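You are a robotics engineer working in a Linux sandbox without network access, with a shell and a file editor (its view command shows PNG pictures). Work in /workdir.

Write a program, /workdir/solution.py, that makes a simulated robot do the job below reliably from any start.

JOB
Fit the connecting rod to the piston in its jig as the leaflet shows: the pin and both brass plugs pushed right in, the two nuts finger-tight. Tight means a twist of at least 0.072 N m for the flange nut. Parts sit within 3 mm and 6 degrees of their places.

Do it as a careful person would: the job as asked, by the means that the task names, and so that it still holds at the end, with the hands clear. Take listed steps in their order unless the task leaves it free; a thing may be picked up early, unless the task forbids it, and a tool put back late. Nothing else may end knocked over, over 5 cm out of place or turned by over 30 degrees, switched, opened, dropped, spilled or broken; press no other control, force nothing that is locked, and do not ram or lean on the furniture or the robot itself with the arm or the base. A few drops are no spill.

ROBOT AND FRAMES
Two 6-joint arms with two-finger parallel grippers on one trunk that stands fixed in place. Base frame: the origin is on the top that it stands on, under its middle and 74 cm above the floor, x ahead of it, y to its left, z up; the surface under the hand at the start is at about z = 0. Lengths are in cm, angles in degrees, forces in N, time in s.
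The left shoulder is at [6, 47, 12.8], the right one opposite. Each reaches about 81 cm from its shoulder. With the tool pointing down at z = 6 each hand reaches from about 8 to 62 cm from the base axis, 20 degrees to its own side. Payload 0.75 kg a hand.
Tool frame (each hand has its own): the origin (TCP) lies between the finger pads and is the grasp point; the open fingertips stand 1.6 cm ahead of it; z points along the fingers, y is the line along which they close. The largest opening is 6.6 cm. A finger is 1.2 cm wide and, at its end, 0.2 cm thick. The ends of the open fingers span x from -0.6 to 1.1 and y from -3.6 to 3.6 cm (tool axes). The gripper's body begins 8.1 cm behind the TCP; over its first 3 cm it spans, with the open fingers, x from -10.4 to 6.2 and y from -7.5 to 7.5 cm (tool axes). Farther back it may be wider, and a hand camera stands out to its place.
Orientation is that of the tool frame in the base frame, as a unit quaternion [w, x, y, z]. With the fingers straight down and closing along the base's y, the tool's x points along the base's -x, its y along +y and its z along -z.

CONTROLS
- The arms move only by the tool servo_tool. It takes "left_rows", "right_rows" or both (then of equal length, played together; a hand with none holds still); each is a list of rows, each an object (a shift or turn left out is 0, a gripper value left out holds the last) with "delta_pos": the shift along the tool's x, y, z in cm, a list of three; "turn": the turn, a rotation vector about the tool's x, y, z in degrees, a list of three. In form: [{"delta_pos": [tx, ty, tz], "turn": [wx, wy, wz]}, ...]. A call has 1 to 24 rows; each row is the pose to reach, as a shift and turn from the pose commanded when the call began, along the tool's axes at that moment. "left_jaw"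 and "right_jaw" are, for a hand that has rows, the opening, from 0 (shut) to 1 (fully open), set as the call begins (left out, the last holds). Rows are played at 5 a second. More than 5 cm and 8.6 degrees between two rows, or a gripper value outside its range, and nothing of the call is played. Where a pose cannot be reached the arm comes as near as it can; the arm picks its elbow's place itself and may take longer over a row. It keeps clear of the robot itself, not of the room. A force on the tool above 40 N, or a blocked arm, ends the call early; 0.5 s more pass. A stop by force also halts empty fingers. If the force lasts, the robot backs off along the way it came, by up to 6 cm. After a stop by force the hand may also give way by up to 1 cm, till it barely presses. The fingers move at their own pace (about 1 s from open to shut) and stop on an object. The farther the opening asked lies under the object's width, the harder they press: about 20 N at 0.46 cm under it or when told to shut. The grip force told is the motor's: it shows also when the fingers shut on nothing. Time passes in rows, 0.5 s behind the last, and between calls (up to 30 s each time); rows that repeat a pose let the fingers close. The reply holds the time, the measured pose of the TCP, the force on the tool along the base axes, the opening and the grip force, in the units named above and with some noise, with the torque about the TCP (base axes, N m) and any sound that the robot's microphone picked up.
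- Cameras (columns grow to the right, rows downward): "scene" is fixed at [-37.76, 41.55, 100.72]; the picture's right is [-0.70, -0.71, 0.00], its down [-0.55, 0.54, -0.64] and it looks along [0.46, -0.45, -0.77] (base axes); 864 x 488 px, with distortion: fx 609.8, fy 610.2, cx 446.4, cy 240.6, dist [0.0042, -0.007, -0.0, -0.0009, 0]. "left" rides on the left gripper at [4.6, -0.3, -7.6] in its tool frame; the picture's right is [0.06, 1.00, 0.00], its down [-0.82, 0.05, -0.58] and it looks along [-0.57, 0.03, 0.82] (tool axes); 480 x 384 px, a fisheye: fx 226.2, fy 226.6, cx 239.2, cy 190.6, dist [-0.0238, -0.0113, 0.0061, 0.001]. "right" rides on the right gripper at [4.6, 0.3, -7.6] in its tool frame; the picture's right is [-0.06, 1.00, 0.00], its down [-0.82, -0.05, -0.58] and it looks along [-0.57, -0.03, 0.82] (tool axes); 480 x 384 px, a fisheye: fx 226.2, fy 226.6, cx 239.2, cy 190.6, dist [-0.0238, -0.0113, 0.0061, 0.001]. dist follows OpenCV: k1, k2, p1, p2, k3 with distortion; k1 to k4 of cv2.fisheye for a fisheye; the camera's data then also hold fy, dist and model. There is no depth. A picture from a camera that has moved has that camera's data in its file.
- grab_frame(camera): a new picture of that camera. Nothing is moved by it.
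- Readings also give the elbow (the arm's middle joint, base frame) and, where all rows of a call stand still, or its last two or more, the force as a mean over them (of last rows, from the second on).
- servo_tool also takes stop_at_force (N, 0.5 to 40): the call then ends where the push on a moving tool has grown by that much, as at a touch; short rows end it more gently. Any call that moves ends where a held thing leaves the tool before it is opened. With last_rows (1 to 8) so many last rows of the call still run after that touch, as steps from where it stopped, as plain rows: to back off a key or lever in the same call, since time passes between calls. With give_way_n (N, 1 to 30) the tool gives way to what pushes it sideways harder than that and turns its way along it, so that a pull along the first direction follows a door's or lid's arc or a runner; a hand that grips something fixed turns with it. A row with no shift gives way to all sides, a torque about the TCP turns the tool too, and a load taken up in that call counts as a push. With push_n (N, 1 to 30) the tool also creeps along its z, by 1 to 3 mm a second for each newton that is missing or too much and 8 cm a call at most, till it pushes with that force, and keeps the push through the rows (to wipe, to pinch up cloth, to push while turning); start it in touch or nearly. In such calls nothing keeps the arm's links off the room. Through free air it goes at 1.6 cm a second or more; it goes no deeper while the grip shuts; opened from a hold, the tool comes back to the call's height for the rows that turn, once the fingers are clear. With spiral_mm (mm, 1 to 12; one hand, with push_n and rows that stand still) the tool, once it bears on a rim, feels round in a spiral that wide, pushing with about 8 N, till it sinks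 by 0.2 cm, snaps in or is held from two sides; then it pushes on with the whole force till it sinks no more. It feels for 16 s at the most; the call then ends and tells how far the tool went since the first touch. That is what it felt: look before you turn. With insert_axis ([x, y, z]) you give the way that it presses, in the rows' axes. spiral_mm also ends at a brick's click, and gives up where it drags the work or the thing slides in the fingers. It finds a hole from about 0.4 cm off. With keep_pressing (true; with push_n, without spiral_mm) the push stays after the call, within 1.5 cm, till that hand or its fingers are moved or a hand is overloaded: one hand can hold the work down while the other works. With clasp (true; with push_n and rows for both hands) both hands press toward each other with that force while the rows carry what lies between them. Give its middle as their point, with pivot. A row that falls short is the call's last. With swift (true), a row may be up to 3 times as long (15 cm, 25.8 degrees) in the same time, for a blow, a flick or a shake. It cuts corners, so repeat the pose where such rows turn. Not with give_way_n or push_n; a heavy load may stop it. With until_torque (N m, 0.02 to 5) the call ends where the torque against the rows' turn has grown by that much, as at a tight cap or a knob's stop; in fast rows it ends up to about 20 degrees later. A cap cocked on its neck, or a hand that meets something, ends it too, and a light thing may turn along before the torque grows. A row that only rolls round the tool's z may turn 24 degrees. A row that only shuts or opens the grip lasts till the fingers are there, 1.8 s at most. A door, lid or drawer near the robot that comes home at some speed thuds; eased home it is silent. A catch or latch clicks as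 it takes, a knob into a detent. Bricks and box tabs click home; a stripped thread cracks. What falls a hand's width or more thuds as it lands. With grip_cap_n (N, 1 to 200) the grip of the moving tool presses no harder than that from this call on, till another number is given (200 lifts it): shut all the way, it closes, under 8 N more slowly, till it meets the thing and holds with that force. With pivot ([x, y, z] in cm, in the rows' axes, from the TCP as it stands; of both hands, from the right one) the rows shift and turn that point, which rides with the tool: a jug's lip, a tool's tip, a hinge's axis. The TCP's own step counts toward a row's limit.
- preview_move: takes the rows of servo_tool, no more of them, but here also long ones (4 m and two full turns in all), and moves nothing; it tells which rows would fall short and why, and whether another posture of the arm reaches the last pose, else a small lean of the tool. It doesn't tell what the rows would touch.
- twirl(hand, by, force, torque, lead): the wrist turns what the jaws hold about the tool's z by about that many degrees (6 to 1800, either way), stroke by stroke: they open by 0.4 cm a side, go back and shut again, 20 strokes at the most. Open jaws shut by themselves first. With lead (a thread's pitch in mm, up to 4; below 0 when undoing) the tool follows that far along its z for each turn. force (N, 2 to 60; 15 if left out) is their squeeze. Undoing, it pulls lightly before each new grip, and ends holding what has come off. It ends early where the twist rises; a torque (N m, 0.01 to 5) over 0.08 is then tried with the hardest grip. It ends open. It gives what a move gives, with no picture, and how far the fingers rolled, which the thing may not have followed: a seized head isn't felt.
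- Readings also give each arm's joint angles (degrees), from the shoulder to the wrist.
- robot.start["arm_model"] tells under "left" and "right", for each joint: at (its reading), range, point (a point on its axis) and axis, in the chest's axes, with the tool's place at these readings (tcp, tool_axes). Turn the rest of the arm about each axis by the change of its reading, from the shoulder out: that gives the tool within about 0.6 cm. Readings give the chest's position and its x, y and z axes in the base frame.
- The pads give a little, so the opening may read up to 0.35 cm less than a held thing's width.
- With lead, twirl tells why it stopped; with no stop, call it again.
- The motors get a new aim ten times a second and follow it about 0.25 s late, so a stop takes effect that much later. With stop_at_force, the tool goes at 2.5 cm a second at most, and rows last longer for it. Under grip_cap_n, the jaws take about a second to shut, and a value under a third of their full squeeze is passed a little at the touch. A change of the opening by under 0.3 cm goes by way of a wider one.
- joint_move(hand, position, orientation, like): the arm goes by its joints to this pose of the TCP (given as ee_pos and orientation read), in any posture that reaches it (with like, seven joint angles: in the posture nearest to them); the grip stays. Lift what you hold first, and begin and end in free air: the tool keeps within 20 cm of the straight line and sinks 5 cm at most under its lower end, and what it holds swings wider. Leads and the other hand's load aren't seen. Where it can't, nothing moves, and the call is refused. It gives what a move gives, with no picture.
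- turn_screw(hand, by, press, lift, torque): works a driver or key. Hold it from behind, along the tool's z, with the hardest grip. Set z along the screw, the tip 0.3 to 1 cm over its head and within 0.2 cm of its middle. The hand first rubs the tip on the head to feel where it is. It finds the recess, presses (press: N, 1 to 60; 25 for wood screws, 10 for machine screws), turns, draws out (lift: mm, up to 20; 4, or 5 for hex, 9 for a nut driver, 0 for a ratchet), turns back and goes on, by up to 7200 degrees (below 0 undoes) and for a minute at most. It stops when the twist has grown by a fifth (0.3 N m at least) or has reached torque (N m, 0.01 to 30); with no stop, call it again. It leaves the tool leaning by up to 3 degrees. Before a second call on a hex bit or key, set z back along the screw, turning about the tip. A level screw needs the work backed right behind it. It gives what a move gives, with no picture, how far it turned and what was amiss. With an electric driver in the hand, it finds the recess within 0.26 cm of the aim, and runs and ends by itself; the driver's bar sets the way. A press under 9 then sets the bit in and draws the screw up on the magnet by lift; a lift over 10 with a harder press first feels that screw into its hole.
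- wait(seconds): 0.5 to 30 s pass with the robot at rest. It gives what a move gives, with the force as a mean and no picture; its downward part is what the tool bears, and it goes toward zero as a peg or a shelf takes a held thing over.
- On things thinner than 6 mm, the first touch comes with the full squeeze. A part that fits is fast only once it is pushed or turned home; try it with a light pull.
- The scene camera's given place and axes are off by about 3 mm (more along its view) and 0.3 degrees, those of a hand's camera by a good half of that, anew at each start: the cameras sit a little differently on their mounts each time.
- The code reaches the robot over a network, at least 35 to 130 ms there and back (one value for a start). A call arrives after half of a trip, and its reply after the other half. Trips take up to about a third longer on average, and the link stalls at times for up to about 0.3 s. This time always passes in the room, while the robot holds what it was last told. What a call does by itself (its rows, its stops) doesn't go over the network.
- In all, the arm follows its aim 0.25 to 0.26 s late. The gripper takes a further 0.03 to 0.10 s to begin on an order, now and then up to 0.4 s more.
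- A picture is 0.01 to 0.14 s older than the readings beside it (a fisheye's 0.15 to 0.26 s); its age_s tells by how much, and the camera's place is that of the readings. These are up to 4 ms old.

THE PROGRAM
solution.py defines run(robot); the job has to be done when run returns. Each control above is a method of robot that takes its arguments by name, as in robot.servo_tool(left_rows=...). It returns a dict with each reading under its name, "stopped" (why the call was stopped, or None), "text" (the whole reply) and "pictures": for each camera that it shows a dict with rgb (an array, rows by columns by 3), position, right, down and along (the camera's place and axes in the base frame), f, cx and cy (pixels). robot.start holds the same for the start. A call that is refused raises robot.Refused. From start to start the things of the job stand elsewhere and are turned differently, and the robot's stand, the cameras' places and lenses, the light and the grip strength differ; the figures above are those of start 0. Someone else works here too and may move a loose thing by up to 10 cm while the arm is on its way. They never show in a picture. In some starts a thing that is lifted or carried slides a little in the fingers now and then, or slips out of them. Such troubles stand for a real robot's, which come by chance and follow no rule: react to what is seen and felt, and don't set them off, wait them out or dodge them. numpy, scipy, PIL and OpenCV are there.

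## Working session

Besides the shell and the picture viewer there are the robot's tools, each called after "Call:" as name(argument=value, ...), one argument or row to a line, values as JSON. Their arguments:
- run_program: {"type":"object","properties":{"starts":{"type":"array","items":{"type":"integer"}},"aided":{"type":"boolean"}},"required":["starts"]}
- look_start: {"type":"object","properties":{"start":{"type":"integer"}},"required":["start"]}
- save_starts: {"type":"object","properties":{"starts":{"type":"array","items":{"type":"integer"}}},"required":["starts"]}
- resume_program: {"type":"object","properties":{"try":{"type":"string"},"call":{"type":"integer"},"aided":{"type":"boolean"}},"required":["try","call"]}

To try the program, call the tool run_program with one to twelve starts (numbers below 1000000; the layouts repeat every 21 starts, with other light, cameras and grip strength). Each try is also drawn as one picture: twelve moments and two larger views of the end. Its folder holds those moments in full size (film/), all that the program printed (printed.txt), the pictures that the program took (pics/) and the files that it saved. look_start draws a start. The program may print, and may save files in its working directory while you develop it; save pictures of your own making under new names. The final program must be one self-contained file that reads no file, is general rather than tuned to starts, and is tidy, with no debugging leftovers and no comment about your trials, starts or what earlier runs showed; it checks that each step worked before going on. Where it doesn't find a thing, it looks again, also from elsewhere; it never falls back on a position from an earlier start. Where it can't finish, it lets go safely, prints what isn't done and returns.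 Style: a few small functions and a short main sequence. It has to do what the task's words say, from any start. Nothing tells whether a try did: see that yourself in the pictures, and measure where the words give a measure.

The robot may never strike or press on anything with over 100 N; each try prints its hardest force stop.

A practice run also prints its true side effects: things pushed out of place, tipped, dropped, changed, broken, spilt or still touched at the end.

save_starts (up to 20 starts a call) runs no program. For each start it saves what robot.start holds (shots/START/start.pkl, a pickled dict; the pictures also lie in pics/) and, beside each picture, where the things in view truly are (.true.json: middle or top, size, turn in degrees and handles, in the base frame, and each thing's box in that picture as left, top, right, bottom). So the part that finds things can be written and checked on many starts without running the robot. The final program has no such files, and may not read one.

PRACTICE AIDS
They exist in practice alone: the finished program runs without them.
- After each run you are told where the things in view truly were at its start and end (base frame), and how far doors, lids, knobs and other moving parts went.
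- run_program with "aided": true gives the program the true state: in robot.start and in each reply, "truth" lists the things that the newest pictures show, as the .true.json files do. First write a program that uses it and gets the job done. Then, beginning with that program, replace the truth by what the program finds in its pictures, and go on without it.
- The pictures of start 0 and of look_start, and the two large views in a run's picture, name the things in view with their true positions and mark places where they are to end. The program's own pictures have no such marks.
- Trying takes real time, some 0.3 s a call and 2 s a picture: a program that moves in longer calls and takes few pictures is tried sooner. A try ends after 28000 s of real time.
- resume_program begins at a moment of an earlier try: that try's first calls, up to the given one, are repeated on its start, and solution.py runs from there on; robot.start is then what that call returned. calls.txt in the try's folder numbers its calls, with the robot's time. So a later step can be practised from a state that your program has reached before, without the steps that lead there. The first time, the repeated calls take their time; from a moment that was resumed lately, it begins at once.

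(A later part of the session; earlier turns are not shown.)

```bash
cd /workdir; grep -E "TROUBLE|!!" runs/039_*/log.txt | cut -c6-200; echo; awk '/STEP rod shell/{c++} c>=1' runs/039_start67/log.txt | cut -c1-220 | sed -E 's/ +/ /g' | head -90
```

```text
039_start52/log.txt:[99 184s] TROUBLE pin the pin is no longer there
039_start52/log.txt:[651 1313s] !! servo_tool ['stopped in row 3 (left hand): the torque grew by the amount asked; the commanded pose is now the measured one']
039_start52/log.txt:[663 1329s] !! servo_tool ['stopped in row 4 (left hand): the torque grew by the amount asked; the commanded pose is now the measured one']
039_start52/log.txt:[791 1588s] !! servo_tool ['stopped in row 3 (left hand): the torque grew by the amount asked; the commanded pose is now the measured one']
039_start52/log.txt:[804 1607s] !! servo_tool ['stopped in row 4 (left hand): the torque grew by the amount asked; the commanded pose is now the measured one']
039_start53/log.txt:[96 210s] TROUBLE pin the pin is no longer there
039_start53/log.txt:[191 542s] !! servo_tool ['left hand out of reach, approached as far as the arm can: row 18 (row 18: joint 6 at its end (1 is at the shoulder); short by 2.5 cm and 0.0 degrees
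039_start53/log.txt:[479 1167s] TROUBLE plug the plug was not gripped well
039_start53/log.txt:[696 1600s] !! servo_tool ['stopped in row 8 (right hand): the held thing left the tool; the commanded pose is now the measured one']
039_start53/log.txt:[696 1600s] TROUBLE rod cap the right arm was stopped: stopped in row 8 (right hand): the held thing left the tool; the commanded pose is now the measured one
039_start53/log.txt:[775 1863s] TROUBLE rod cap the rod cap has slipped out
039_start53/log.txt:[1098 2634s] !! servo_tool ['stopped in row 3 (right hand): the torque grew by the amount asked; the commanded pose is now the measured one']
039_start53/log.txt:[1109 2650s] !! servo_tool ['stopped in row 6 (right hand): the torque grew by the amount asked; the commanded pose is now the measured one']
039_start53/log.txt:[1239 2910s] !! servo_tool ['stopped in row 3 (right hand): the torque grew by the amount asked; the commanded pose is now the measured one']
039_start53/log.txt:[1252 2928s] !! servo_tool ['stopped in row 7 (right hand): the torque grew by the amount asked; the commanded pose is now the measured one']
039_start54/log.txt:[513 1086s] TROUBLE mandrel the mandrel was not gripped well
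039_start54/log.txt:[532 1140s] TROUBLE mandrel the mandrel was not gripped well
039_start54/log.txt:[553 1193s] TROUBLE mandrel the mandrel was not gripped well
039_start54/log.txt:[742 1574s] !! servo_tool ['stopped in row 12 (right hand): the torque grew by the amount asked; the commanded pose is now the measured one']
039_start54/log.txt:[753 1592s] !! servo_tool ['stopped in row 6 (right hand): the torque grew by the amount asked; the commanded pose is now the measured one']
039_start54/log.txt:[858 1786s] !! servo_tool ['stopped in row 3 (right hand): the torque grew by the amount asked; the commanded pose is now the measured one']
039_start54/log.txt:[871 1805s] !! servo_tool ['stopped in row 5 (right hand): the torque grew by the amount asked; the commanded pose is now the measured one']
039_start57/log.txt:[445 843s] TROUBLE rod cap the rod cap is no longer there
039_start57/log.txt:[575 1121s] !! servo_tool ['stopped in row 3 (left hand): the torque grew by the amount asked; the commanded pose is now the measured one']
039_start57/log.txt:[585 1136s] !! servo_tool ['stopped in row 4 (left hand): the torque grew by the amount asked; the commanded pose is now the measured one']
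039_start57/log.txt:[682 1334s] !! servo_tool ['stopped in row 5 (left hand): the torque grew by the amount asked; the commanded pose is now the measured one']
039_start57/log.txt:[694 1351s] !! servo_tool ['stopped in row 4 (left hand): the torque grew by the amount asked; the commanded pose is now the measured one']
039_start58/log.txt:[98 185s] TROUBLE pin the pin was not gripped well
039_start58/log.txt:[626 1240s] !! servo_tool ['stopped in row 12 (right hand): the torque grew by the amount asked; the commanded pose is now the measured one']
039_start58/log.txt:[637 1257s] !! servo_tool ['stopped in row 4 (right hand): the torque grew by the amount asked; the commanded pose is now the measured one']
039_start58/log.txt:[731 1456s] !! servo_tool ['stopped in row 3 (right hand): the torque grew by the amount asked; the commanded pose is now the measured one']
039_start58/log.txt:[743 1474s] !! servo_tool ['stopped in row 5 (right hand): the torque grew by the amount asked; the commanded pose is now the measured one']
039_start59/log.txt:[297 572s] TROUBLE plug the plug has not stayed in the bore
039_start59/log.txt:[574 1190s] TROUBLE rod cap the rod cap is no longer there
039_start59/log.txt:[605 1328s] !! servo_tool ["right hand out of reach, approached as far as the arm can: row 2 (row 2: the arm would meet the robot's body; short by 0.5 cm and 0.0 degrees)"]
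039_start59/log.txt:[605 1328s] TROUBLE rod cap the right arm was stopped: out of reach
039_start59/log.txt:[771 1666s] !! servo_tool ['stopped in row 3 (left hand): the torque grew by the amount asked; the commanded pose is now the measured one']
039_start59/log.txt:[781 1681s] !! servo_tool ['stopped in row 4 (left hand): the torque grew by the amount asked; the commanded pose is now the measured one']
039_start59/log.txt:[911 1946s] !! servo_tool ['stopped in row 3 (right hand): the torque grew by the amount asked; the commanded pose is now the measured one']
039_start59/log.txt:[922 1963s] !! servo_tool ['stopped in row 6 (right hand): the torque grew by the amount asked; the commanded pose is now the measured one']
039_start67/log.txt:[338 698s] TROUBLE rod shell the rod shell does not sit right
039_start67/log.txt:[372 764s] TROUBLE rod shell the rod shell is not seen well in the fingers
039_start67/log.txt:[373 770s] !! servo_tool ['heard: thud']
039_start67/log.txt:[441 952s] TROUBLE rod shell the left arm rests on something
039_start76/log.txt:[180 333s] !! servo_tool ['stopped in row 2 (left hand): the force on the tool passed its limit at 42 N (the readings are from after the stop); the commanded pose is now the m
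039_start76/log.txt:[180 333s] TROUBLE pin the left arm was stopped: stopped in row 2 (left hand): the force on the tool passed its limit at 42 N (the readings are from after the stop); the comma
039_start76/log.txt:[461 884s] !! servo_tool ["right hand out of reach, approached as far as the arm can: row 1 (row 1: the arm would meet the robot's body; short by 0.5 cm and 8.0 degrees)"]
039_start76/log.txt:[461 884s] TROUBLE rod shell the right arm was stopped: out of reach
039_start76/log.txt:[697 1361s] !! servo_tool ['stopped in row 12 (right hand): the torque grew by the amount asked; the commanded pose is now the measured one']
039_start76/log.txt:[707 1378s] !! servo_tool ['stopped in row 5 (right hand): the torque grew by the amount asked; the commanded pose is now the measured one']
039_start76/log.txt:[795 1553s] !! servo_tool ['stopped in row 3 (right hand): the torque grew by the amount asked; the commanded pose is now the measured one']
039_start76/log.txt:[806 1569s] !! servo_tool ['stopped in row 4 (right hand): the torque grew by the amount asked; the commanded pose is now the measured one']
039_start77/log.txt:[111 197s] TROUBLE pin the pin was not gripped well
039_start77/log.txt:[312 613s] TROUBLE plug the plug was not gripped well
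039_start77/log.txt:[605 1221s] !! servo_tool ['stopped in row 3 (right hand): the torque grew by the amount asked; the commanded pose is now the measured one']
039_start77/log.txt:[616 1237s] !! servo_tool ['stopped in row 4 (right hand): the torque grew by the amount asked; the commanded pose is now the measured one']
039_start77/log.txt:[774 1575s] !! servo_tool ['stopped in row 3 (left hand): the torque grew by the amount asked; the commanded pose is now the measured one']
039_start77/log.txt:[786 1592s] !! servo_tool ['stopped in row 4 (left hand): the torque grew by the amount asked; the commanded pose is now the measured one']
039_start88/log.txt:[231 453s] TROUBLE plug the right arm finds no free way
039_start88/log.txt:[313 614s] TROUBLE plug the plug is not held so that it can be fitted
039_start88/log.txt:[556 1113s] TROUBLE rod cap the rod cap is no longer there
039_start88/log.txt:[762 1540s] !! servo_tool ['stopped in row 3 (left hand): the torque grew by the amount asked; the commanded pose is now the measured one']
039_start88/log.txt:[774 1557s] !! servo_tool ['stopped in row 6 (left hand): the torque grew by the amount asked; the commanded pose is now the measured one']
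039_start88/log.txt:[909 1826s] !! servo_tool ['stopped in row 3 (left hand): the torque grew by the amount asked; the commanded pose is now the measured one']
039_start88/log.txt:[922 1844s] !! servo_tool ['stopped in row 4 (left hand): the torque grew by the amount asked; the commanded pose is now the measured one']

[295 604s] === STEP rod shell
[295 604s] look for rod shell [ 19.5 -12.5 0. ]
[295 604s] views right [7.67 1.67 2.15]
[295 604s] route 26 0.0 0.0
[297 613s] route 16 0.0 0.0
[299 618s] route 8 0.0 0.0
[301 621s] route 11 0.0 0.0
[303 624s] spot rod shell 0.67 0.34 0 [ 19.3 -12.11 1.82 -3.15 27.76 81.45]
[303 624s] choose rod shell 39.49 ('left', 2, False, False)
[303 624s] route 20 0.0 0.0
[304 634s] route 31 0.0 0.0
[307 643s] last look rod shell 0.41 [-0.07 -0.1 0. ] [-0.5 -0.01 0.94] TRUE [([18.4, -12.6, 1.1], -93.0, 28)]
[308 646s] settle [-0.53 0.05 -0.72] [ 0.53 -0.71 0.16]
[309 648s] settle [ 0.1 -0.15 0.31] [-0.41 0.32 0.26]
[310 651s] settle [-0.02 -0.11 0.11] [-0.29 -0.21 0.04]
[311 653s] settle [-0.05 0.12 -0.24] [ 0.63 -0.06 -0.29]
[312 655s] advance 0.55 [-0.04 -0.24 -1.57] [-1.4, 2.3, 1.5]
[313 656s] advance 1.1 [-0.05 -0.11 -1.06] [-0.1, 1.6, 0.8]
[314 657s] advance 1.65 [-0.09 0.01 -0.61] [0.5, 1.1, 0.6]
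[315 658s] advance 2.01 [-0.08 0.04 -0.25] [0.3, 0.5, 0.6]
[316 659s] advance 2.15 [-0.09 0.04 -0.06] [-0.1, 0.9, 1.6]
[317 661s] gripped rod shell 1.78 [-0.06 0.01 -0.04 -0.07 -0.05 -0.37]
[319 663s] in hand rod shell 1.78 1.15 0.61 [-0.02 -0.07 -1.04] TRUE [([18.1, -12.3, 4.5], -92.0, 25)]
[319 663s] route 30 8.66 0.48
[323 672s] in hand rod shell 1.77 1.15 0.62 [-0.03 0.01 -0.7 ] TRUE [([11.0, 4.9, 18.9], 91.0, 1)]
[323 672s] jig offset 0.57 [ 0.04 -0. 0.03] ERR [-0.02 -0.02 -0.03]
[324 676s] settle [-0.38 -0.01 -0.59] [-0.92 0.58 0.43]
[325 678s] settle [ 0.04 -0.01 -0.04] [-0.05 0.01 0.1 ]
[326 679s] advance 0.55 [ 0.05 0.01 -1.07] [0.0, -0.2, 0.6]
[327 680s] advance 1.1 [ 0.08 0.01 -0.55] [-0.5, -0.7, 2.2]
[328 682s] advance 1.43 [ 0.12 0.04 -0.42] [-0.3, -0.3, 6.5]
[329 683s] advance 1.68 [ 0.1 0.01 -0.07] [1.6, -0.5, 4.2]
[330 684s] advance 1.78 [ 0.1 0.01 -0.07] [1.9, -0.9, 8.9]
[331 685s] advance 1.88 [ 0.1 0.01 -0.07] [1.0, -0.8, 9.2]
[331 685s] inserted rod shell 0.07 (0, 0) [ 0.03 1.08 -0.88] [ 0.01 -0.1 0.57] TRUE [([10.8, 5.0, 17.0], 90.0, 2)]
[333 688s] views left [0. 0.]
[333 688s] route 9 5.48 0.3
[335 691s] route 26 0.0 0.0
[338 698s] examine rod shell 0.33 [ 0.01 -0.24 -0.07 -16.6 0.56 -0.65] TRUE [([10.9, 5.0, 16.4], 90.0, 6)]
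[338 698s] TROUBLE rod shell the rod shell does not sit right
[338 698s] views left [0. 0.]
[338 698s] route 26 0.0 0.0
[341 706s] route 26 0.0 0.0
[344 713s] examine rod shell 0.33 [ 0.03 0.35 0.05 -14.21 1.11 -1.35] TRUE [([10.9, 5.0, 16.4], 90.0, 6)]
[344 713s] choose rod shell 2.01 ('left', 1, False, False)
[344 713s] route 6 5.48 0.3
[346 718s] last look rod shell 0.3 [ 0.46 -0.05 -0.01] [0.05 0.43 1.3 ] TRUE [([10.9, 5.0, 16.4], 90.0, 6)]
[347 721s] settle [-0.25 -0.18 -0.3 ] [ 0.3 -0.51 0.15]
[348 723s] settle [ 0.06 0.19 -0.16] [0.28 0.07 0.28]
[349 726s] settle [-0.11 -0.02 -0.11] [ 0.41 -0.27 0.27]
[350 728s] settle [-0.1 0.01 -0.07] [ 0.17 -0.16 0.16]
[351 730s] advance 0.55 [ 0.01 -0. -1.59] [-0.4, -0.4, -0.3]
[352 731s] advance 1.1 [ 0.01 0.04 -1.17] [-0.1, -1.4, 0.8]
[353 732s] advance 1.65 [ 0.03 0.07 -0.62] [0.7, 0.0, 1.9]
[354 733s] advance 2.02 [ 0.01 0. -0.21] [-0.2, -0.6, 1.2]
[355 734s] advance 2.14 [ 0.02 0.1 -0.07] [0.2, -0.1, 0.9]
[356 735s] advance 2.24 [0.02 0.04 0.12] [0.8, -1.2, 1.5]
[357 737s] gripped rod shell 1.88 [ 0.01 -0.01 -0.18 -0.29 0.05 -0.12]
[359 739s] in hand rod shell 1.88 1 0.3 [ 0.01 -0.48 8.36] TRUE [([10.9, 5.3, 20.8], 90.0, 5)]
[359 739s] route 12 9.54 0.3
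[362 744s] in hand rod shell 1.87 0.72 0.41 [ 0.11 -0.59 -20.88] TRUE [([11.0, 5.0, 19.7], 89.0, 42)]
[362 744s] jig offset 0.49 [-0.03 -0.03 -0. ] ERR [-7.73 -0.02 -0.28]
[363 747s] settle [ 0.35 0.01 -0.72] [ 0.95 -0.17 -0.47]
[364 750s] settle [-0.27 0.03 -0.01] [-0.06 -0.31 0.24]
[365 752s] settle [-0.26 0.03 0.02] [ 0.05 -0.31 0.13]
[366 755s] settle [-0.14 -0.01 -0.05] [ 0.05 -0.08 0.47]
[367 757s] settle [-0.08 0. 0.08] [ 0.16 -0.08 0.24]
[368 760s] settle [ 0.01 -0.08 0.14] [-0.31 0.25 -0.09]
[369 761s] advance 0.55 [ 0.02 -0.07 -1.54] [0.0, 1.0, 11.7]
[369 761s] inserted rod shell 1.54 (0, 0) [ 0.03 1.74 -0.37] [0.06 0.01 2.04] TRUE [([11.5, 5.1, 17.8], 90.0, 29)]
[372 764s] in hand rod shell 1.88 1 0.23 [ -0.04 -0.11 -18.17] TRUE [([11.3, 5.1, 18.3], 90.0, 23)]
[372 764s] TROUBLE rod shell the rod shell is not seen well in the fingers
[372 764s] route 29 72.58 2.77
[373 770s] !! servo_tool ['heard: thud']
[376 773s] in hand rod shell 1.52 1 0.11 [-0.03 -0.03 17.76] TRUE [([28.0, 4.0, 4.4], -123.0, 98)]
[377 776s] settle [-0.52 -0.12 -0.54] [-0.53 0.63 0.17]
[378 779s] settle [-0.21 0.13 -0.49] [0.1 0.34 0.15]
[379 781s] settle [-0.1 0.13 -0.49] [-0.15 0.29 -0.06]
[380 784s] settle [-0.14 0.22 -0.47] [-0.29 0.67 -0.05]
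[381 786s] settle [-0.07 0.11 -0.46] [-0.56 0.51 0.17]
[382 788s] settle [-0.03 0.07 -0.4 ] [-0.15 0.29 -0.06]
[383 790s] advance 0.55 [-0.11 0.39 -2.18] [-0.7, 5.3, 23.1]
[383 790s] inserted rod shell 2.18 (0, 0) [ 0.24 2.03 -0.11] [0.26 0.26 2.28] TRUE [([27.9, 3.1, 2.8], -125.0, 28)]
[385 793s] look for rod shell [25.16 5.67 2.96]
[385 793s] views left [0. 0.48 0. ]
[385 793s] route 18 0.0 0.0
[387 800s] route 28 0.0 0.0
[390 809s] route 14 0.0 0.0
[392 814s] spot rod shell 0.3 0.16 0 [ 28.59 3.21 3.24 39.6 -41.26 -13.49]
[392 814s] spot rod shell 1 0.02 0 [ 25.19 4.94 1.79 79.78 -138.83 -1.62]
```

View /workdir/runs/039_start67/film.png

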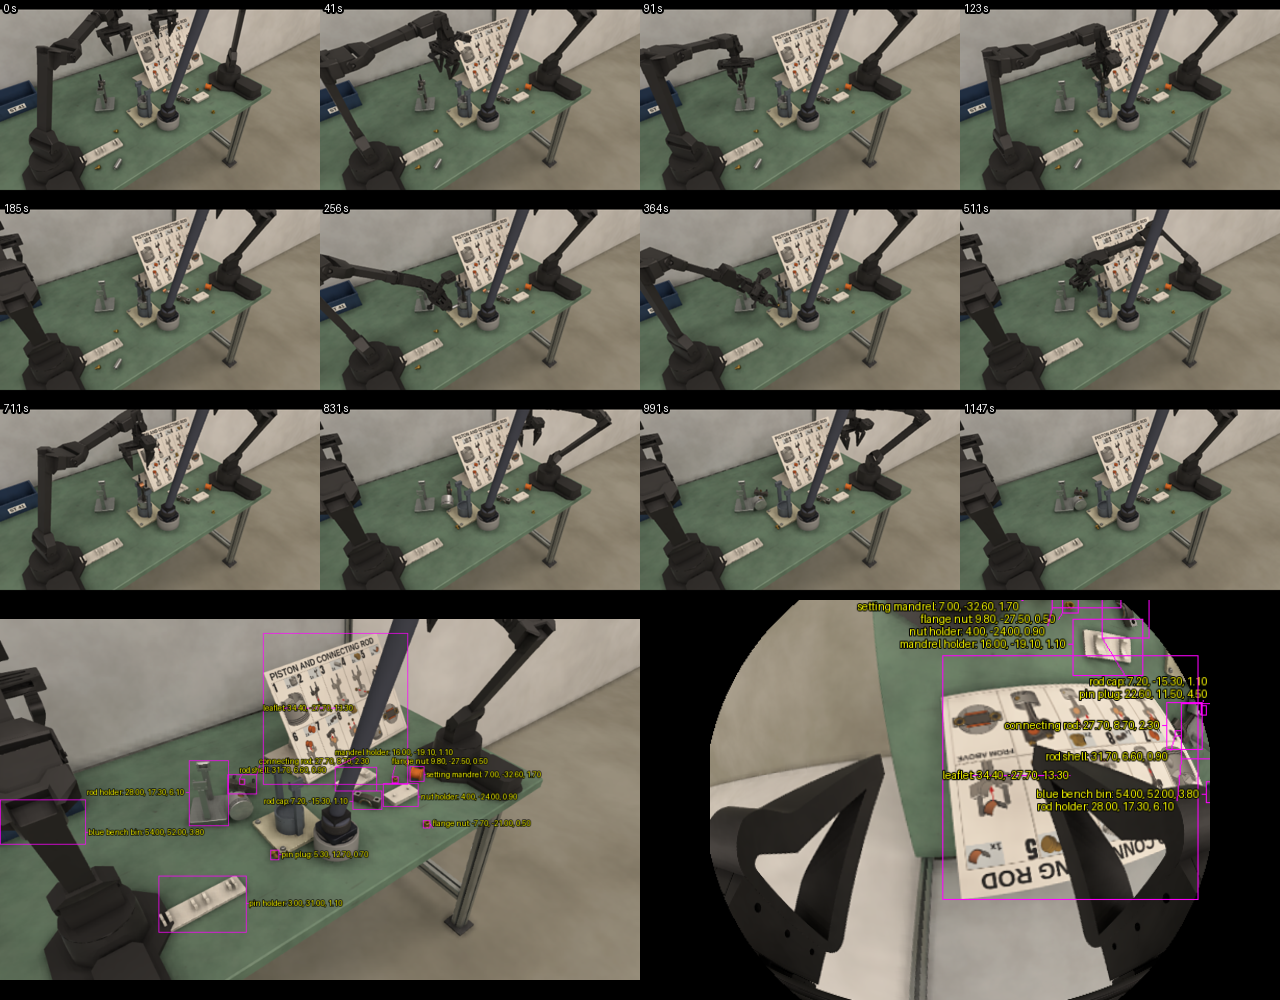

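```bash
cd /workdir; grep -E "(examine|inserted) rod shell" runs/03[5-9]_*/log.txt | cut -c6-200 | sed -E 's/ +/ /g; s/log.txt//; s/rod shell//'; echo; for r in 037_start0 037_start2; do echo $r; grep -E "TROUBLE|examine|inserted" runs/$r/log.txt | tail -22 | cut -c1-170 | sed -E 's/ +/ /g'; done
```

```text
037_start1/:[504 972s] inserted  -0.03 (0, 0) [-0. 1.3 -1.22] [-0.01 -0.02 0.07] TRUE [([25.4, -7.9, 1.0], 151.0, 3)]
037_start1/:[541 1046s] inserted  0.06 (0, 0) [ 0.05 1.26 -0.64] [ 0.06 -0.09 0.56] TRUE [([14.2, -9.9, 17.0], -90.0, 3)]
037_start1/:[547 1058s] examine  0.38 [ 0.11 0.09 0.04 -5.63 0.19 -1.23] TRUE [([14.1, -9.9, 16.4], -90.0, 9)]
037_start13/:[450 950s] inserted  0.81 (0, 0) [-0.01 -0.74 0.08] [-0.05 -0.11 1.31] TRUE [([16.2, 0.0, 17.8], -89.0, 3)]
037_start13/:[462 968s] inserted  0.8 (0.1, 0) [ 0. -0.71 0.08] [-0.04 -0.08 1.3 ] TRUE [([16.0, 0.0, 17.8], -90.0, 3)]
037_start13/:[476 990s] inserted  0.81 (-0.1, 0) [-0.01 -0.66 0.1 ] [-0.06 -0.01 1.31] TRUE [([16.2, 0.0, 17.8], -90.0, 4)]
037_start13/:[490 1014s] inserted  0.77 (0, 0.1) [ 0.04 -0.67 0.07] [ 0.01 -0.02 1.27] TRUE [([16.1, 0.0, 17.7], -90.0, 3)]
037_start13/:[505 1040s] inserted  0.75 (0, -0.1) [-0.05 -0.71 0.06] [-0.08 -0.06 1.25] TRUE [([16.1, 0.1, 17.8], -90.0, 3)]
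037_start13/:[517 1058s] inserted  0.73 (0, 0) [ 0.02 -0.64 0.05] [-0.01 0.03 1.23] TRUE [([16.1, 0.1, 17.7], -90.0, 6)]
037_start13/:[541 1088s] inserted  0.1 (0.2, 0) [-0.15 -0.57 -0.56] [-0.17 0.07 0.6 ] TRUE [([15.8, -0.1, 17.1], -90.0, 2)]
037_start13/:[547 1100s] examine  0.39 [-0.2 0.08 0.08 1.56 -1.5 0.01] TRUE [([16.0, -0.1, 16.4], -90.0, 3)]
037_start19/:[454 920s] inserted  0.79 (0, 0) [-0.04 1.42 0.09] [-0.08 0.01 1.29] TRUE [([16.0, 0.1, 17.6], 91.0, 2)]
037_start19/:[467 937s] inserted  0.03 (0.1, 0) [-0.06 1.19 -0.54] [-0.06 -0.01 0.53] TRUE [([16.0, 0.0, 17.2], 90.0, 7)]
037_start19/:[473 948s] examine  0.39 [-0.11 0.05 0.08 0.65 -0.55 0.86] TRUE [([16.0, 0.0, 16.4], 90.0, 2)]
037_start3/:[400 727s] inserted  -0.06 (0, 0) [-0.02 1.08 -0.44] [-0.01 -0.05 0.44] TRUE [([16.2, 0.0, 17.2], -90.0, 6)]
037_start3/:[406 738s] examine  0.41 [-0.09 0.05 0.18 -9.49 -1.4 0.04] TRUE [([16.1, -0.1, 16.4], -90.0, 5)]
038_start44/:[322 638s] inserted  -0.01 (0, 0) [ 1.01 -0.15 -0.5 ] [ 0.12 -0.02 0.09] TRUE [([28.7, -4.3, 0.9], 0.0, 1)]
038_start44/:[357 709s] inserted  -0.0 (0, 0) [-0.01 1.18 -0.65] [-0.01 -0.11 0.5 ] TRUE [([14.2, -10.0, 17.0], 90.0, 2)]
038_start44/:[363 721s] examine  0.37 [-0.02 0.03 -0.04 -2.13 -2.32 -0.82] TRUE [([14.1, -10.0, 16.4], 90.0, 5)]
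038_start47/:[454 1006s] inserted  -0.03 (0, 0) [-0.01 1.17 -0.64] [-0.01 -0.03 0.47] TRUE [([16.1, 0.1, 16.9], -90.0, 2)]
038_start47/:[460 1018s] examine  0.35 [ 0.05 0.04 0.35 -2.65 -1.62 1.3 ] TRUE [([15.9, 0.2, 16.5], -90.0, 10)]
038_start48/:[401 785s] inserted  0.06 (0, 0) [ 0.06 -0.33 -0.62] [0.03 0.18 0.56] TRUE [([15.9, 0.1, 17.0], -90.0, 3)]
038_start48/:[407 797s] examine  0.35 [ 0.13 0.01 0.22 -6.79 2.32 0.92] TRUE [([16.0, 0.2, 16.4], -90.0, 0)]
038_start49/:[335 685s] inserted  0.01 (0, 0) [-0.01 1.18 -0.66] [-0.03 0.09 0.51] TRUE [([16.0, 0.0, 17.0], -91.0, 2)]
038_start49/:[342 702s] examine  0.39 [ 0.07 0.02 0.02 -1.69 1.38 -0.22] TRUE [([16.0, 0.0, 16.4], -90.0, 0)]
038_start50/:[470 886s] inserted  0.06 (0, 0) [-0.02 -0.3 -0.45] [-0.05 0.18 0.56] TRUE [([19.1, -5.0, 17.0], -90.0, 1)]
038_start50/:[476 896s] examine  0.42 [-0.02 -0.01 0.11 1.07 -1.32 0.79] TRUE [([19.0, -5.0, 16.4], -90.0, 3)]
038_start51/:[335 637s] inserted  -0.01 (0, 0) [-0.05 -0.11 -0.75] [-0.14 -0.12 0.09] TRUE [([6.6, 12.7, 0.9], 180.0, 1)]
038_start51/:[368 702s] inserted  0.01 (0, 0) [-0.03 1.21 -0.66] [-0.03 -0.08 0.51] TRUE [([16.1, 0.0, 17.0], 89.0, 4)]
038_start51/:[375 718s] examine  0.38 [ 0.06 -0.03 -0.11 -4.58 0.71 0.42] TRUE [([16.1, 0.1, 16.5], 90.0, 8)]
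038_start60/:[369 692s] inserted  0.04 (0, 0) [ 0.03 1.22 -0.7 ] [ 0.03 -0.07 0.54] TRUE [([14.1, -10.0, 17.0], -90.0, 2)]
038_start60/:[375 704s] examine  0.39 [ 0.05 0.03 0.06 -3.7 0.38 -0.21] TRUE [([14.1, -10.0, 16.4], -90.0, 6)]
038_start63/:[440 926s] inserted  0.61 (0, 0) [-0.02 1.41 0.05] [-0.07 0.08 1.11] TRUE [([16.0, -4.9, 17.6], 91.0, 2)]
038_start63/:[452 944s] inserted  0.62 (0.1, 0) [-0.08 1.33 0.08] [-0.13 0.03 1.12] TRUE [([16.1, -4.9, 17.6], 91.0, 2)]
038_start63/:[465 964s] inserted  0.05 (-0.1, 0) [-0.1 1.37 -0.47] [-0.11 0.1 0.55] TRUE [([15.9, -4.9, 17.0], 91.0, 2)]
038_start63/:[471 973s] examine  0.46 [-0.13 0.01 0.15 -4.84 -0.91 -0.68] TRUE [([15.9, -4.9, 16.4], 90.0, 5)]
039_start52/:[386 748s] inserted  0.06 (0, 0) [ 0.04 -0.22 -0.53] [0.06 0.09 0.56] TRUE [([16.1, 5.0, 16.9], 90.0, 0)]
039_start52/:[392 760s] examine  0.45 [ 0.05 -0.05 0.02 0.59 1.26 0.87] TRUE [([16.0, 5.0, 16.4], 90.0, 0)]
039_start53/:[581 1364s] inserted  0.02 (0, 0) [ 0.02 -0.38 -0.58] [ 0.02 -0.02 0.52] TRUE [([19.0, -5.0, 16.9], -90.0, 0)]
039_start53/:[587 1375s] examine  0.38 [ 0.01 -0.01 0.17 -6.55 0.23 -0.24] TRUE [([19.0, -5.0, 16.4], -90.0, 1)]
039_start54/:[451 935s] inserted  -0.01 (0, 0) [ 0.99 -0.03 -0.43] [ 0.1 -0.13 0.09] TRUE [([28.6, -1.2, 0.8], 60.0, 2)]
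039_start54/:[483 1008s] inserted  -0.06 (0, 0) [-0. 1.08 -0.82] [-0.01 0.04 0.44] TRUE [([16.1, 0.1, 17.0], -90.0, 3)]
039_start54/:[490 1025s] examine  0.42 [ 0.01 -0.02 -0. -4.88 0.68 -0.52] TRUE [([16.1, 0.0, 16.4], -90.0, 3)]
039_start57/:[375 669s] inserted  0.03 (0, 0) [ 0.04 1.12 -0.64] [ 0.04 -0.06 0.53] TRUE [([14.2, 0.0, 17.0], -90.0, 3)]
039_start57/:[382 684s] examine  0.34 [ 0.07 -0.13 0.13 -6.76 0.5 -0.58] TRUE [([14.1, 0.0, 16.5], -91.0, 6)]
039_start58/:[348 673s] inserted  0.03 (0, 0) [ 0.98 -0.02 -0.42] [-0.01 0.09 0.13] TRUE [([18.6, 2.5, 0.8], 31.0, 1)]
039_start58/:[382 736s] inserted  0.02 (0, 0) [ 0.07 1.01 -0.85] [ 0.07 -0.04 0.52] TRUE [([14.1, -9.9, 17.0], 90.0, 2)]
039_start58/:[388 747s] examine  0.41 [ 0.09 0.07 0.11 -3.25 -0.1 -1.08] TRUE [([14.0, -9.9, 16.4], 90.0, 3)]
039_start59/:[493 949s] inserted  0.02 (0, 0) [-0.04 1.22 -0.65] [-0.06 -0.04 0.52] TRUE [([16.1, -0.1, 17.0], 90.0, 3)]
039_start59/:[499 960s] examine  0.38 [ -0.16 0.04 0.1 -10.36 -0.78 1.24] TRUE [([16.0, -0.2, 16.4], 90.0, 4)]
039_start67/:[331 685s] inserted  0.07 (0, 0) [ 0.03 1.08 -0.88] [ 0.01 -0.1 0.57] TRUE [([10.8, 5.0, 17.0], 90.0, 2)]
039_start67/:[338 698s] examine  0.33 [ 0.01 -0.24 -0.07 -16.6 0.56 -0.65] TRUE [([10.9, 5.0, 16.4], 90.0, 6)]
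039_start67/:[344 713s] examine  0.33 [ 0.03 0.35 0.05 -14.21 1.11 -1.35] TRUE [([10.9, 5.0, 16.4], 90.0, 6)]
039_start67/:[369 761s] inserted  1.54 (0, 0) [ 0.03 1.74 -0.37] [0.06 0.01 2.04] TRUE [([11.5, 5.1, 17.8], 90.0, 29)]
039_start67/:[383 790s] inserted  2.18 (0, 0) [ 0.24 2.03 -0.11] [0.26 0.26 2.28] TRUE [([27.9, 3.1, 2.8], -125.0, 28)]
039_start76/:[489 942s] inserted  -0.02 (0, 0) [ 0.11 -0.01 -0.61] [-0.06 0.12 0.08] TRUE [([3.3, -15.2, 1.0], 0.0, 2)]
039_start76/:[519 1004s] inserted  0.06 (0, 0) [-0.09 1.21 -0.54] [-0.09 0. 0.56] TRUE [([16.1, -0.1, 17.1], 90.0, 4)]
039_start76/:[525 1016s] examine  0.42 [ -0.11 0.09 0.11 -12.82 -0.02 -0.01] TRUE [([16.1, 0.0, 16.5], 90.0, 11)]
039_start77/:[420 833s] inserted  0.04 (0, 0) [-0.1 -0.32 -0.66] [-0.09 -0.01 0.54] TRUE [([16.0, -0.1, 17.0], 89.0, 1)]
039_start77/:[426 843s] examine  0.38 [-0.15 0.03 -0.08 -4.14 -1.92 -0.18] TRUE [([16.0, -0.1, 16.4], 90.0, 2)]
039_start88/:[437 858s] inserted  0.08 (0, 0) [ 0.07 1.05 -0.91] [ 0.05 -0.18 0.58] TRUE [([10.8, 5.0, 17.0], 90.0, 2)]
039_start88/:[444 870s] examine  0.33 [ 0.06 -0.12 0.14 -10.9 0.28 -0.98] TRUE [([10.8, 5.0, 16.4], 90.0, 13)]

037_start0
[40 80s] examine connecting rod 0.31 [ 0.13 0.1 0.23 -0.44 -0.36 -0.07] TRUE [([30.3, 6.1, 9.0], -74.0, 0)]
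[77 146s] inserted connecting rod 0.06 (0, 0) [-0.04 0.42 -2.19] [-0.04 -0.09 0.11] TRUE [([16.0, -5.0, 13.3], 90.0, 0)]
[83 157s] examine connecting rod 0.34 [-0.04 0.07 0.04 -0.35 0.21 -0.18] TRUE [([16.0, -5.0, 13.3], 90.0, 0)]
[117 238s] inserted pin 0.95 (0, 0) [-4.26 -0.04 0.12] [-3.3 -0.03 -0.26] TRUE [([16.0, -1.2, 7.3], -89.0, 4)]
[128 254s] inserted pin 0.91 (0.1, 0) [-4.24 0.01 0.09] [-3.26 0.02 -0.27] TRUE [([16.0, -1.3, 7.4], -90.0, 4)]
[141 276s] inserted pin 1.03 (-0.1, 0) [-4.37 0.01 0.22] [-3.38 0.03 -0.15] TRUE [([15.9, -1.1, 7.3], -88.0, 4)]
[155 300s] inserted pin 0.85 (0, 0.1) [-4.19 -0.02 0.07] [-3.2 -0. -0.31] TRUE [([16.0, -1.3, 7.3], -89.0, 4)]
[166 315s] TROUBLE pin the pin has not stayed in the bore
037_start2
[39 70s] examine connecting rod 0.33 [-0.26 0.23 -0.08 0.16 -0.31 -0.46] TRUE [([-0.7, -26.0, 9.0], 115.0, 0)]
[56 102s] TROUBLE connecting rod the right arm was stopped: stopped in row 8 (right hand): the held thing left the tool; the commanded pose is now the measured one
[62 112s] examine connecting rod 0.06 [ -0.49 1.2 -0.31 -12.05 -2.22 0.88] TRUE [([13.6, -10.4, 14.6], -91.0, 3)]
```

```bash
cd /workdir; sed -n '/\[16[0-9] /,/\[20[0-9] /p' runs/039_start76/log.txt | cut -c1-250 | sed -E 's/ +/ /g' | head -50
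```

```text
[161 301s] last look pin 0.16 [0.2 0.29 0. ] [-0.58 0.31 0.62] TRUE [([34.4, 9.3, 0.8], 60.0, 18)]
[162 304s] settle [-0.5 -0.39 0.15] [ 0.1 -0.83 0.21]
[163 306s] settle [-0.03 0.08 -0.12] [0.12 0.03 0.05]
[164 307s] advance 0.55 [-0.28 -0.19 -1.73] [-0.3, -0.4, 1.1]
[165 308s] advance 1.1 [-0.26 -0.11 -1.2 ] [0.8, 0.1, 1.2]
[166 310s] advance 1.65 [-0.14 0.02 -0.69] [0.6, 0.8, 1.1]
[167 311s] advance 2.06 [-0.08 0.07 -0.29] [0.7, -0.1, 1.6]
[168 312s] advance 2.23 [-0.19 0.14 -0.15] [0.5, -0.5, 1.4]
[169 313s] advance 2.33 [-0.11 0.12 -0.03] [0.8, 0.3, 0.5]
[170 314s] gripped pin 1.5 [ 0.05 -0.19 -0.07 0.27 0.05 -0.04]
[172 316s] in hand pin 1.5 1 0.43 [-0.17 -0.09 3.2 ] TRUE [([33.9, 9.4, 4.7], 59.0, 18)]
[172 316s] route 10 22.35 1.04
[175 321s] in hand pin 1.5 1 0.54 [-0.06 0.21 -2.23] TRUE [([16.8, 5.8, 8.8], 92.0, 4)]
[175 321s] jig offset 0.62 [ 0.03 -0.05 0.03] ERR [0.07 0.14 0.02]
[175 321s] piston 0.45 -2.42 [([16.0, 0.0, 7.1], -90.0, 0)]
[176 324s] settle [-0.54 -0.25 -0.62] [0.44 0.33 0.29]
[177 327s] settle [-0.41 0.35 -0.96] [0.39 1.39 0.27]
[178 329s] settle [-0.38 0.32 -0.95] [ 0.32 1.37 -0.22]
[179 332s] settle [-0.42 0.09 -0.79] [0.33 0.96 0.02]
[180 333s] !! servo_tool ['stopped in row 2 (left hand): the force on the tool passed its limit at 42 N (the readings are from after the stop); the commanded pose is now the measured one']
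[180 333s] TROUBLE pin the left arm was stopped: stopped in row 2 (left hand): the force on the tool passed its limit at 42 N (the readings are from after the stop); the commanded pose is now the measured one
[180 333s] route 16 1.28 0.02
[183 339s] in hand pin 1.5 1.15 0.56 [-0.08 0.12 -0.28] TRUE [([34.4, 4.9, 3.6], 59.0, 40)]
[184 342s] settle [-0.19 0.52 -0.49] [0.82 0.45 0.03]
[185 344s] settle [-0. -0.02 -0.07] [-0.14 0.21 0.13]
[186 345s] advance 0.55 [ 0.05 -0. -1.41] [0.8, -0.6, 1.5]
[187 346s] advance 1.1 [ 0.07 -0.02 -0.75] [0.2, 1.1, -0.2]
[188 348s] advance 1.55 [ 0.06 0.07 -0.31] [-0.4, 0.8, 0.2]
[189 349s] advance 1.73 [ 0.02 0.09 -0.18] [0.4, 0.2, 0.5]
[190 350s] advance 1.84 [ 0.03 0.11 -0.17] [0.2, 0.3, 2.8]
[191 351s] advance 1.95 [ 0.03 0.12 -0.18] [0.5, 1.5, 3.8]
[192 352s] advance 2.05 [ 0.03 0.14 -0.18] [-0.2, 1.8, 5.7]
[193 353s] advance 2.16 [ 0.04 0.14 -0.18] [-0.1, 2.9, 6.8]
[194 354s] advance 2.27 [ 0.01 0.16 -0.18] [-0.8, 3.4, 7.3]
[195 355s] advance 2.37 [ 0.01 0.19 -0.18] [-2.1, 2.5, 7.7]
[196 356s] advance 2.48 [-0.02 0.27 -0.2 ] [-2.6, 4.0, 10.1]
[196 356s] inserted pin 0.2 (0, 0) [-0.73 0.24 0.1 ] [0.22 0.24 0.23] TRUE [([34.8, 5.4, 1.0], 60.0, 40)]
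[198 359s] look for pin [35.56 5.8 1.1 ]
[198 359s] views left [1.67 6.15 0. ]
[198 359s] route 26 0.0 0.0
[201 370s] route 15 0.0 0.0
```

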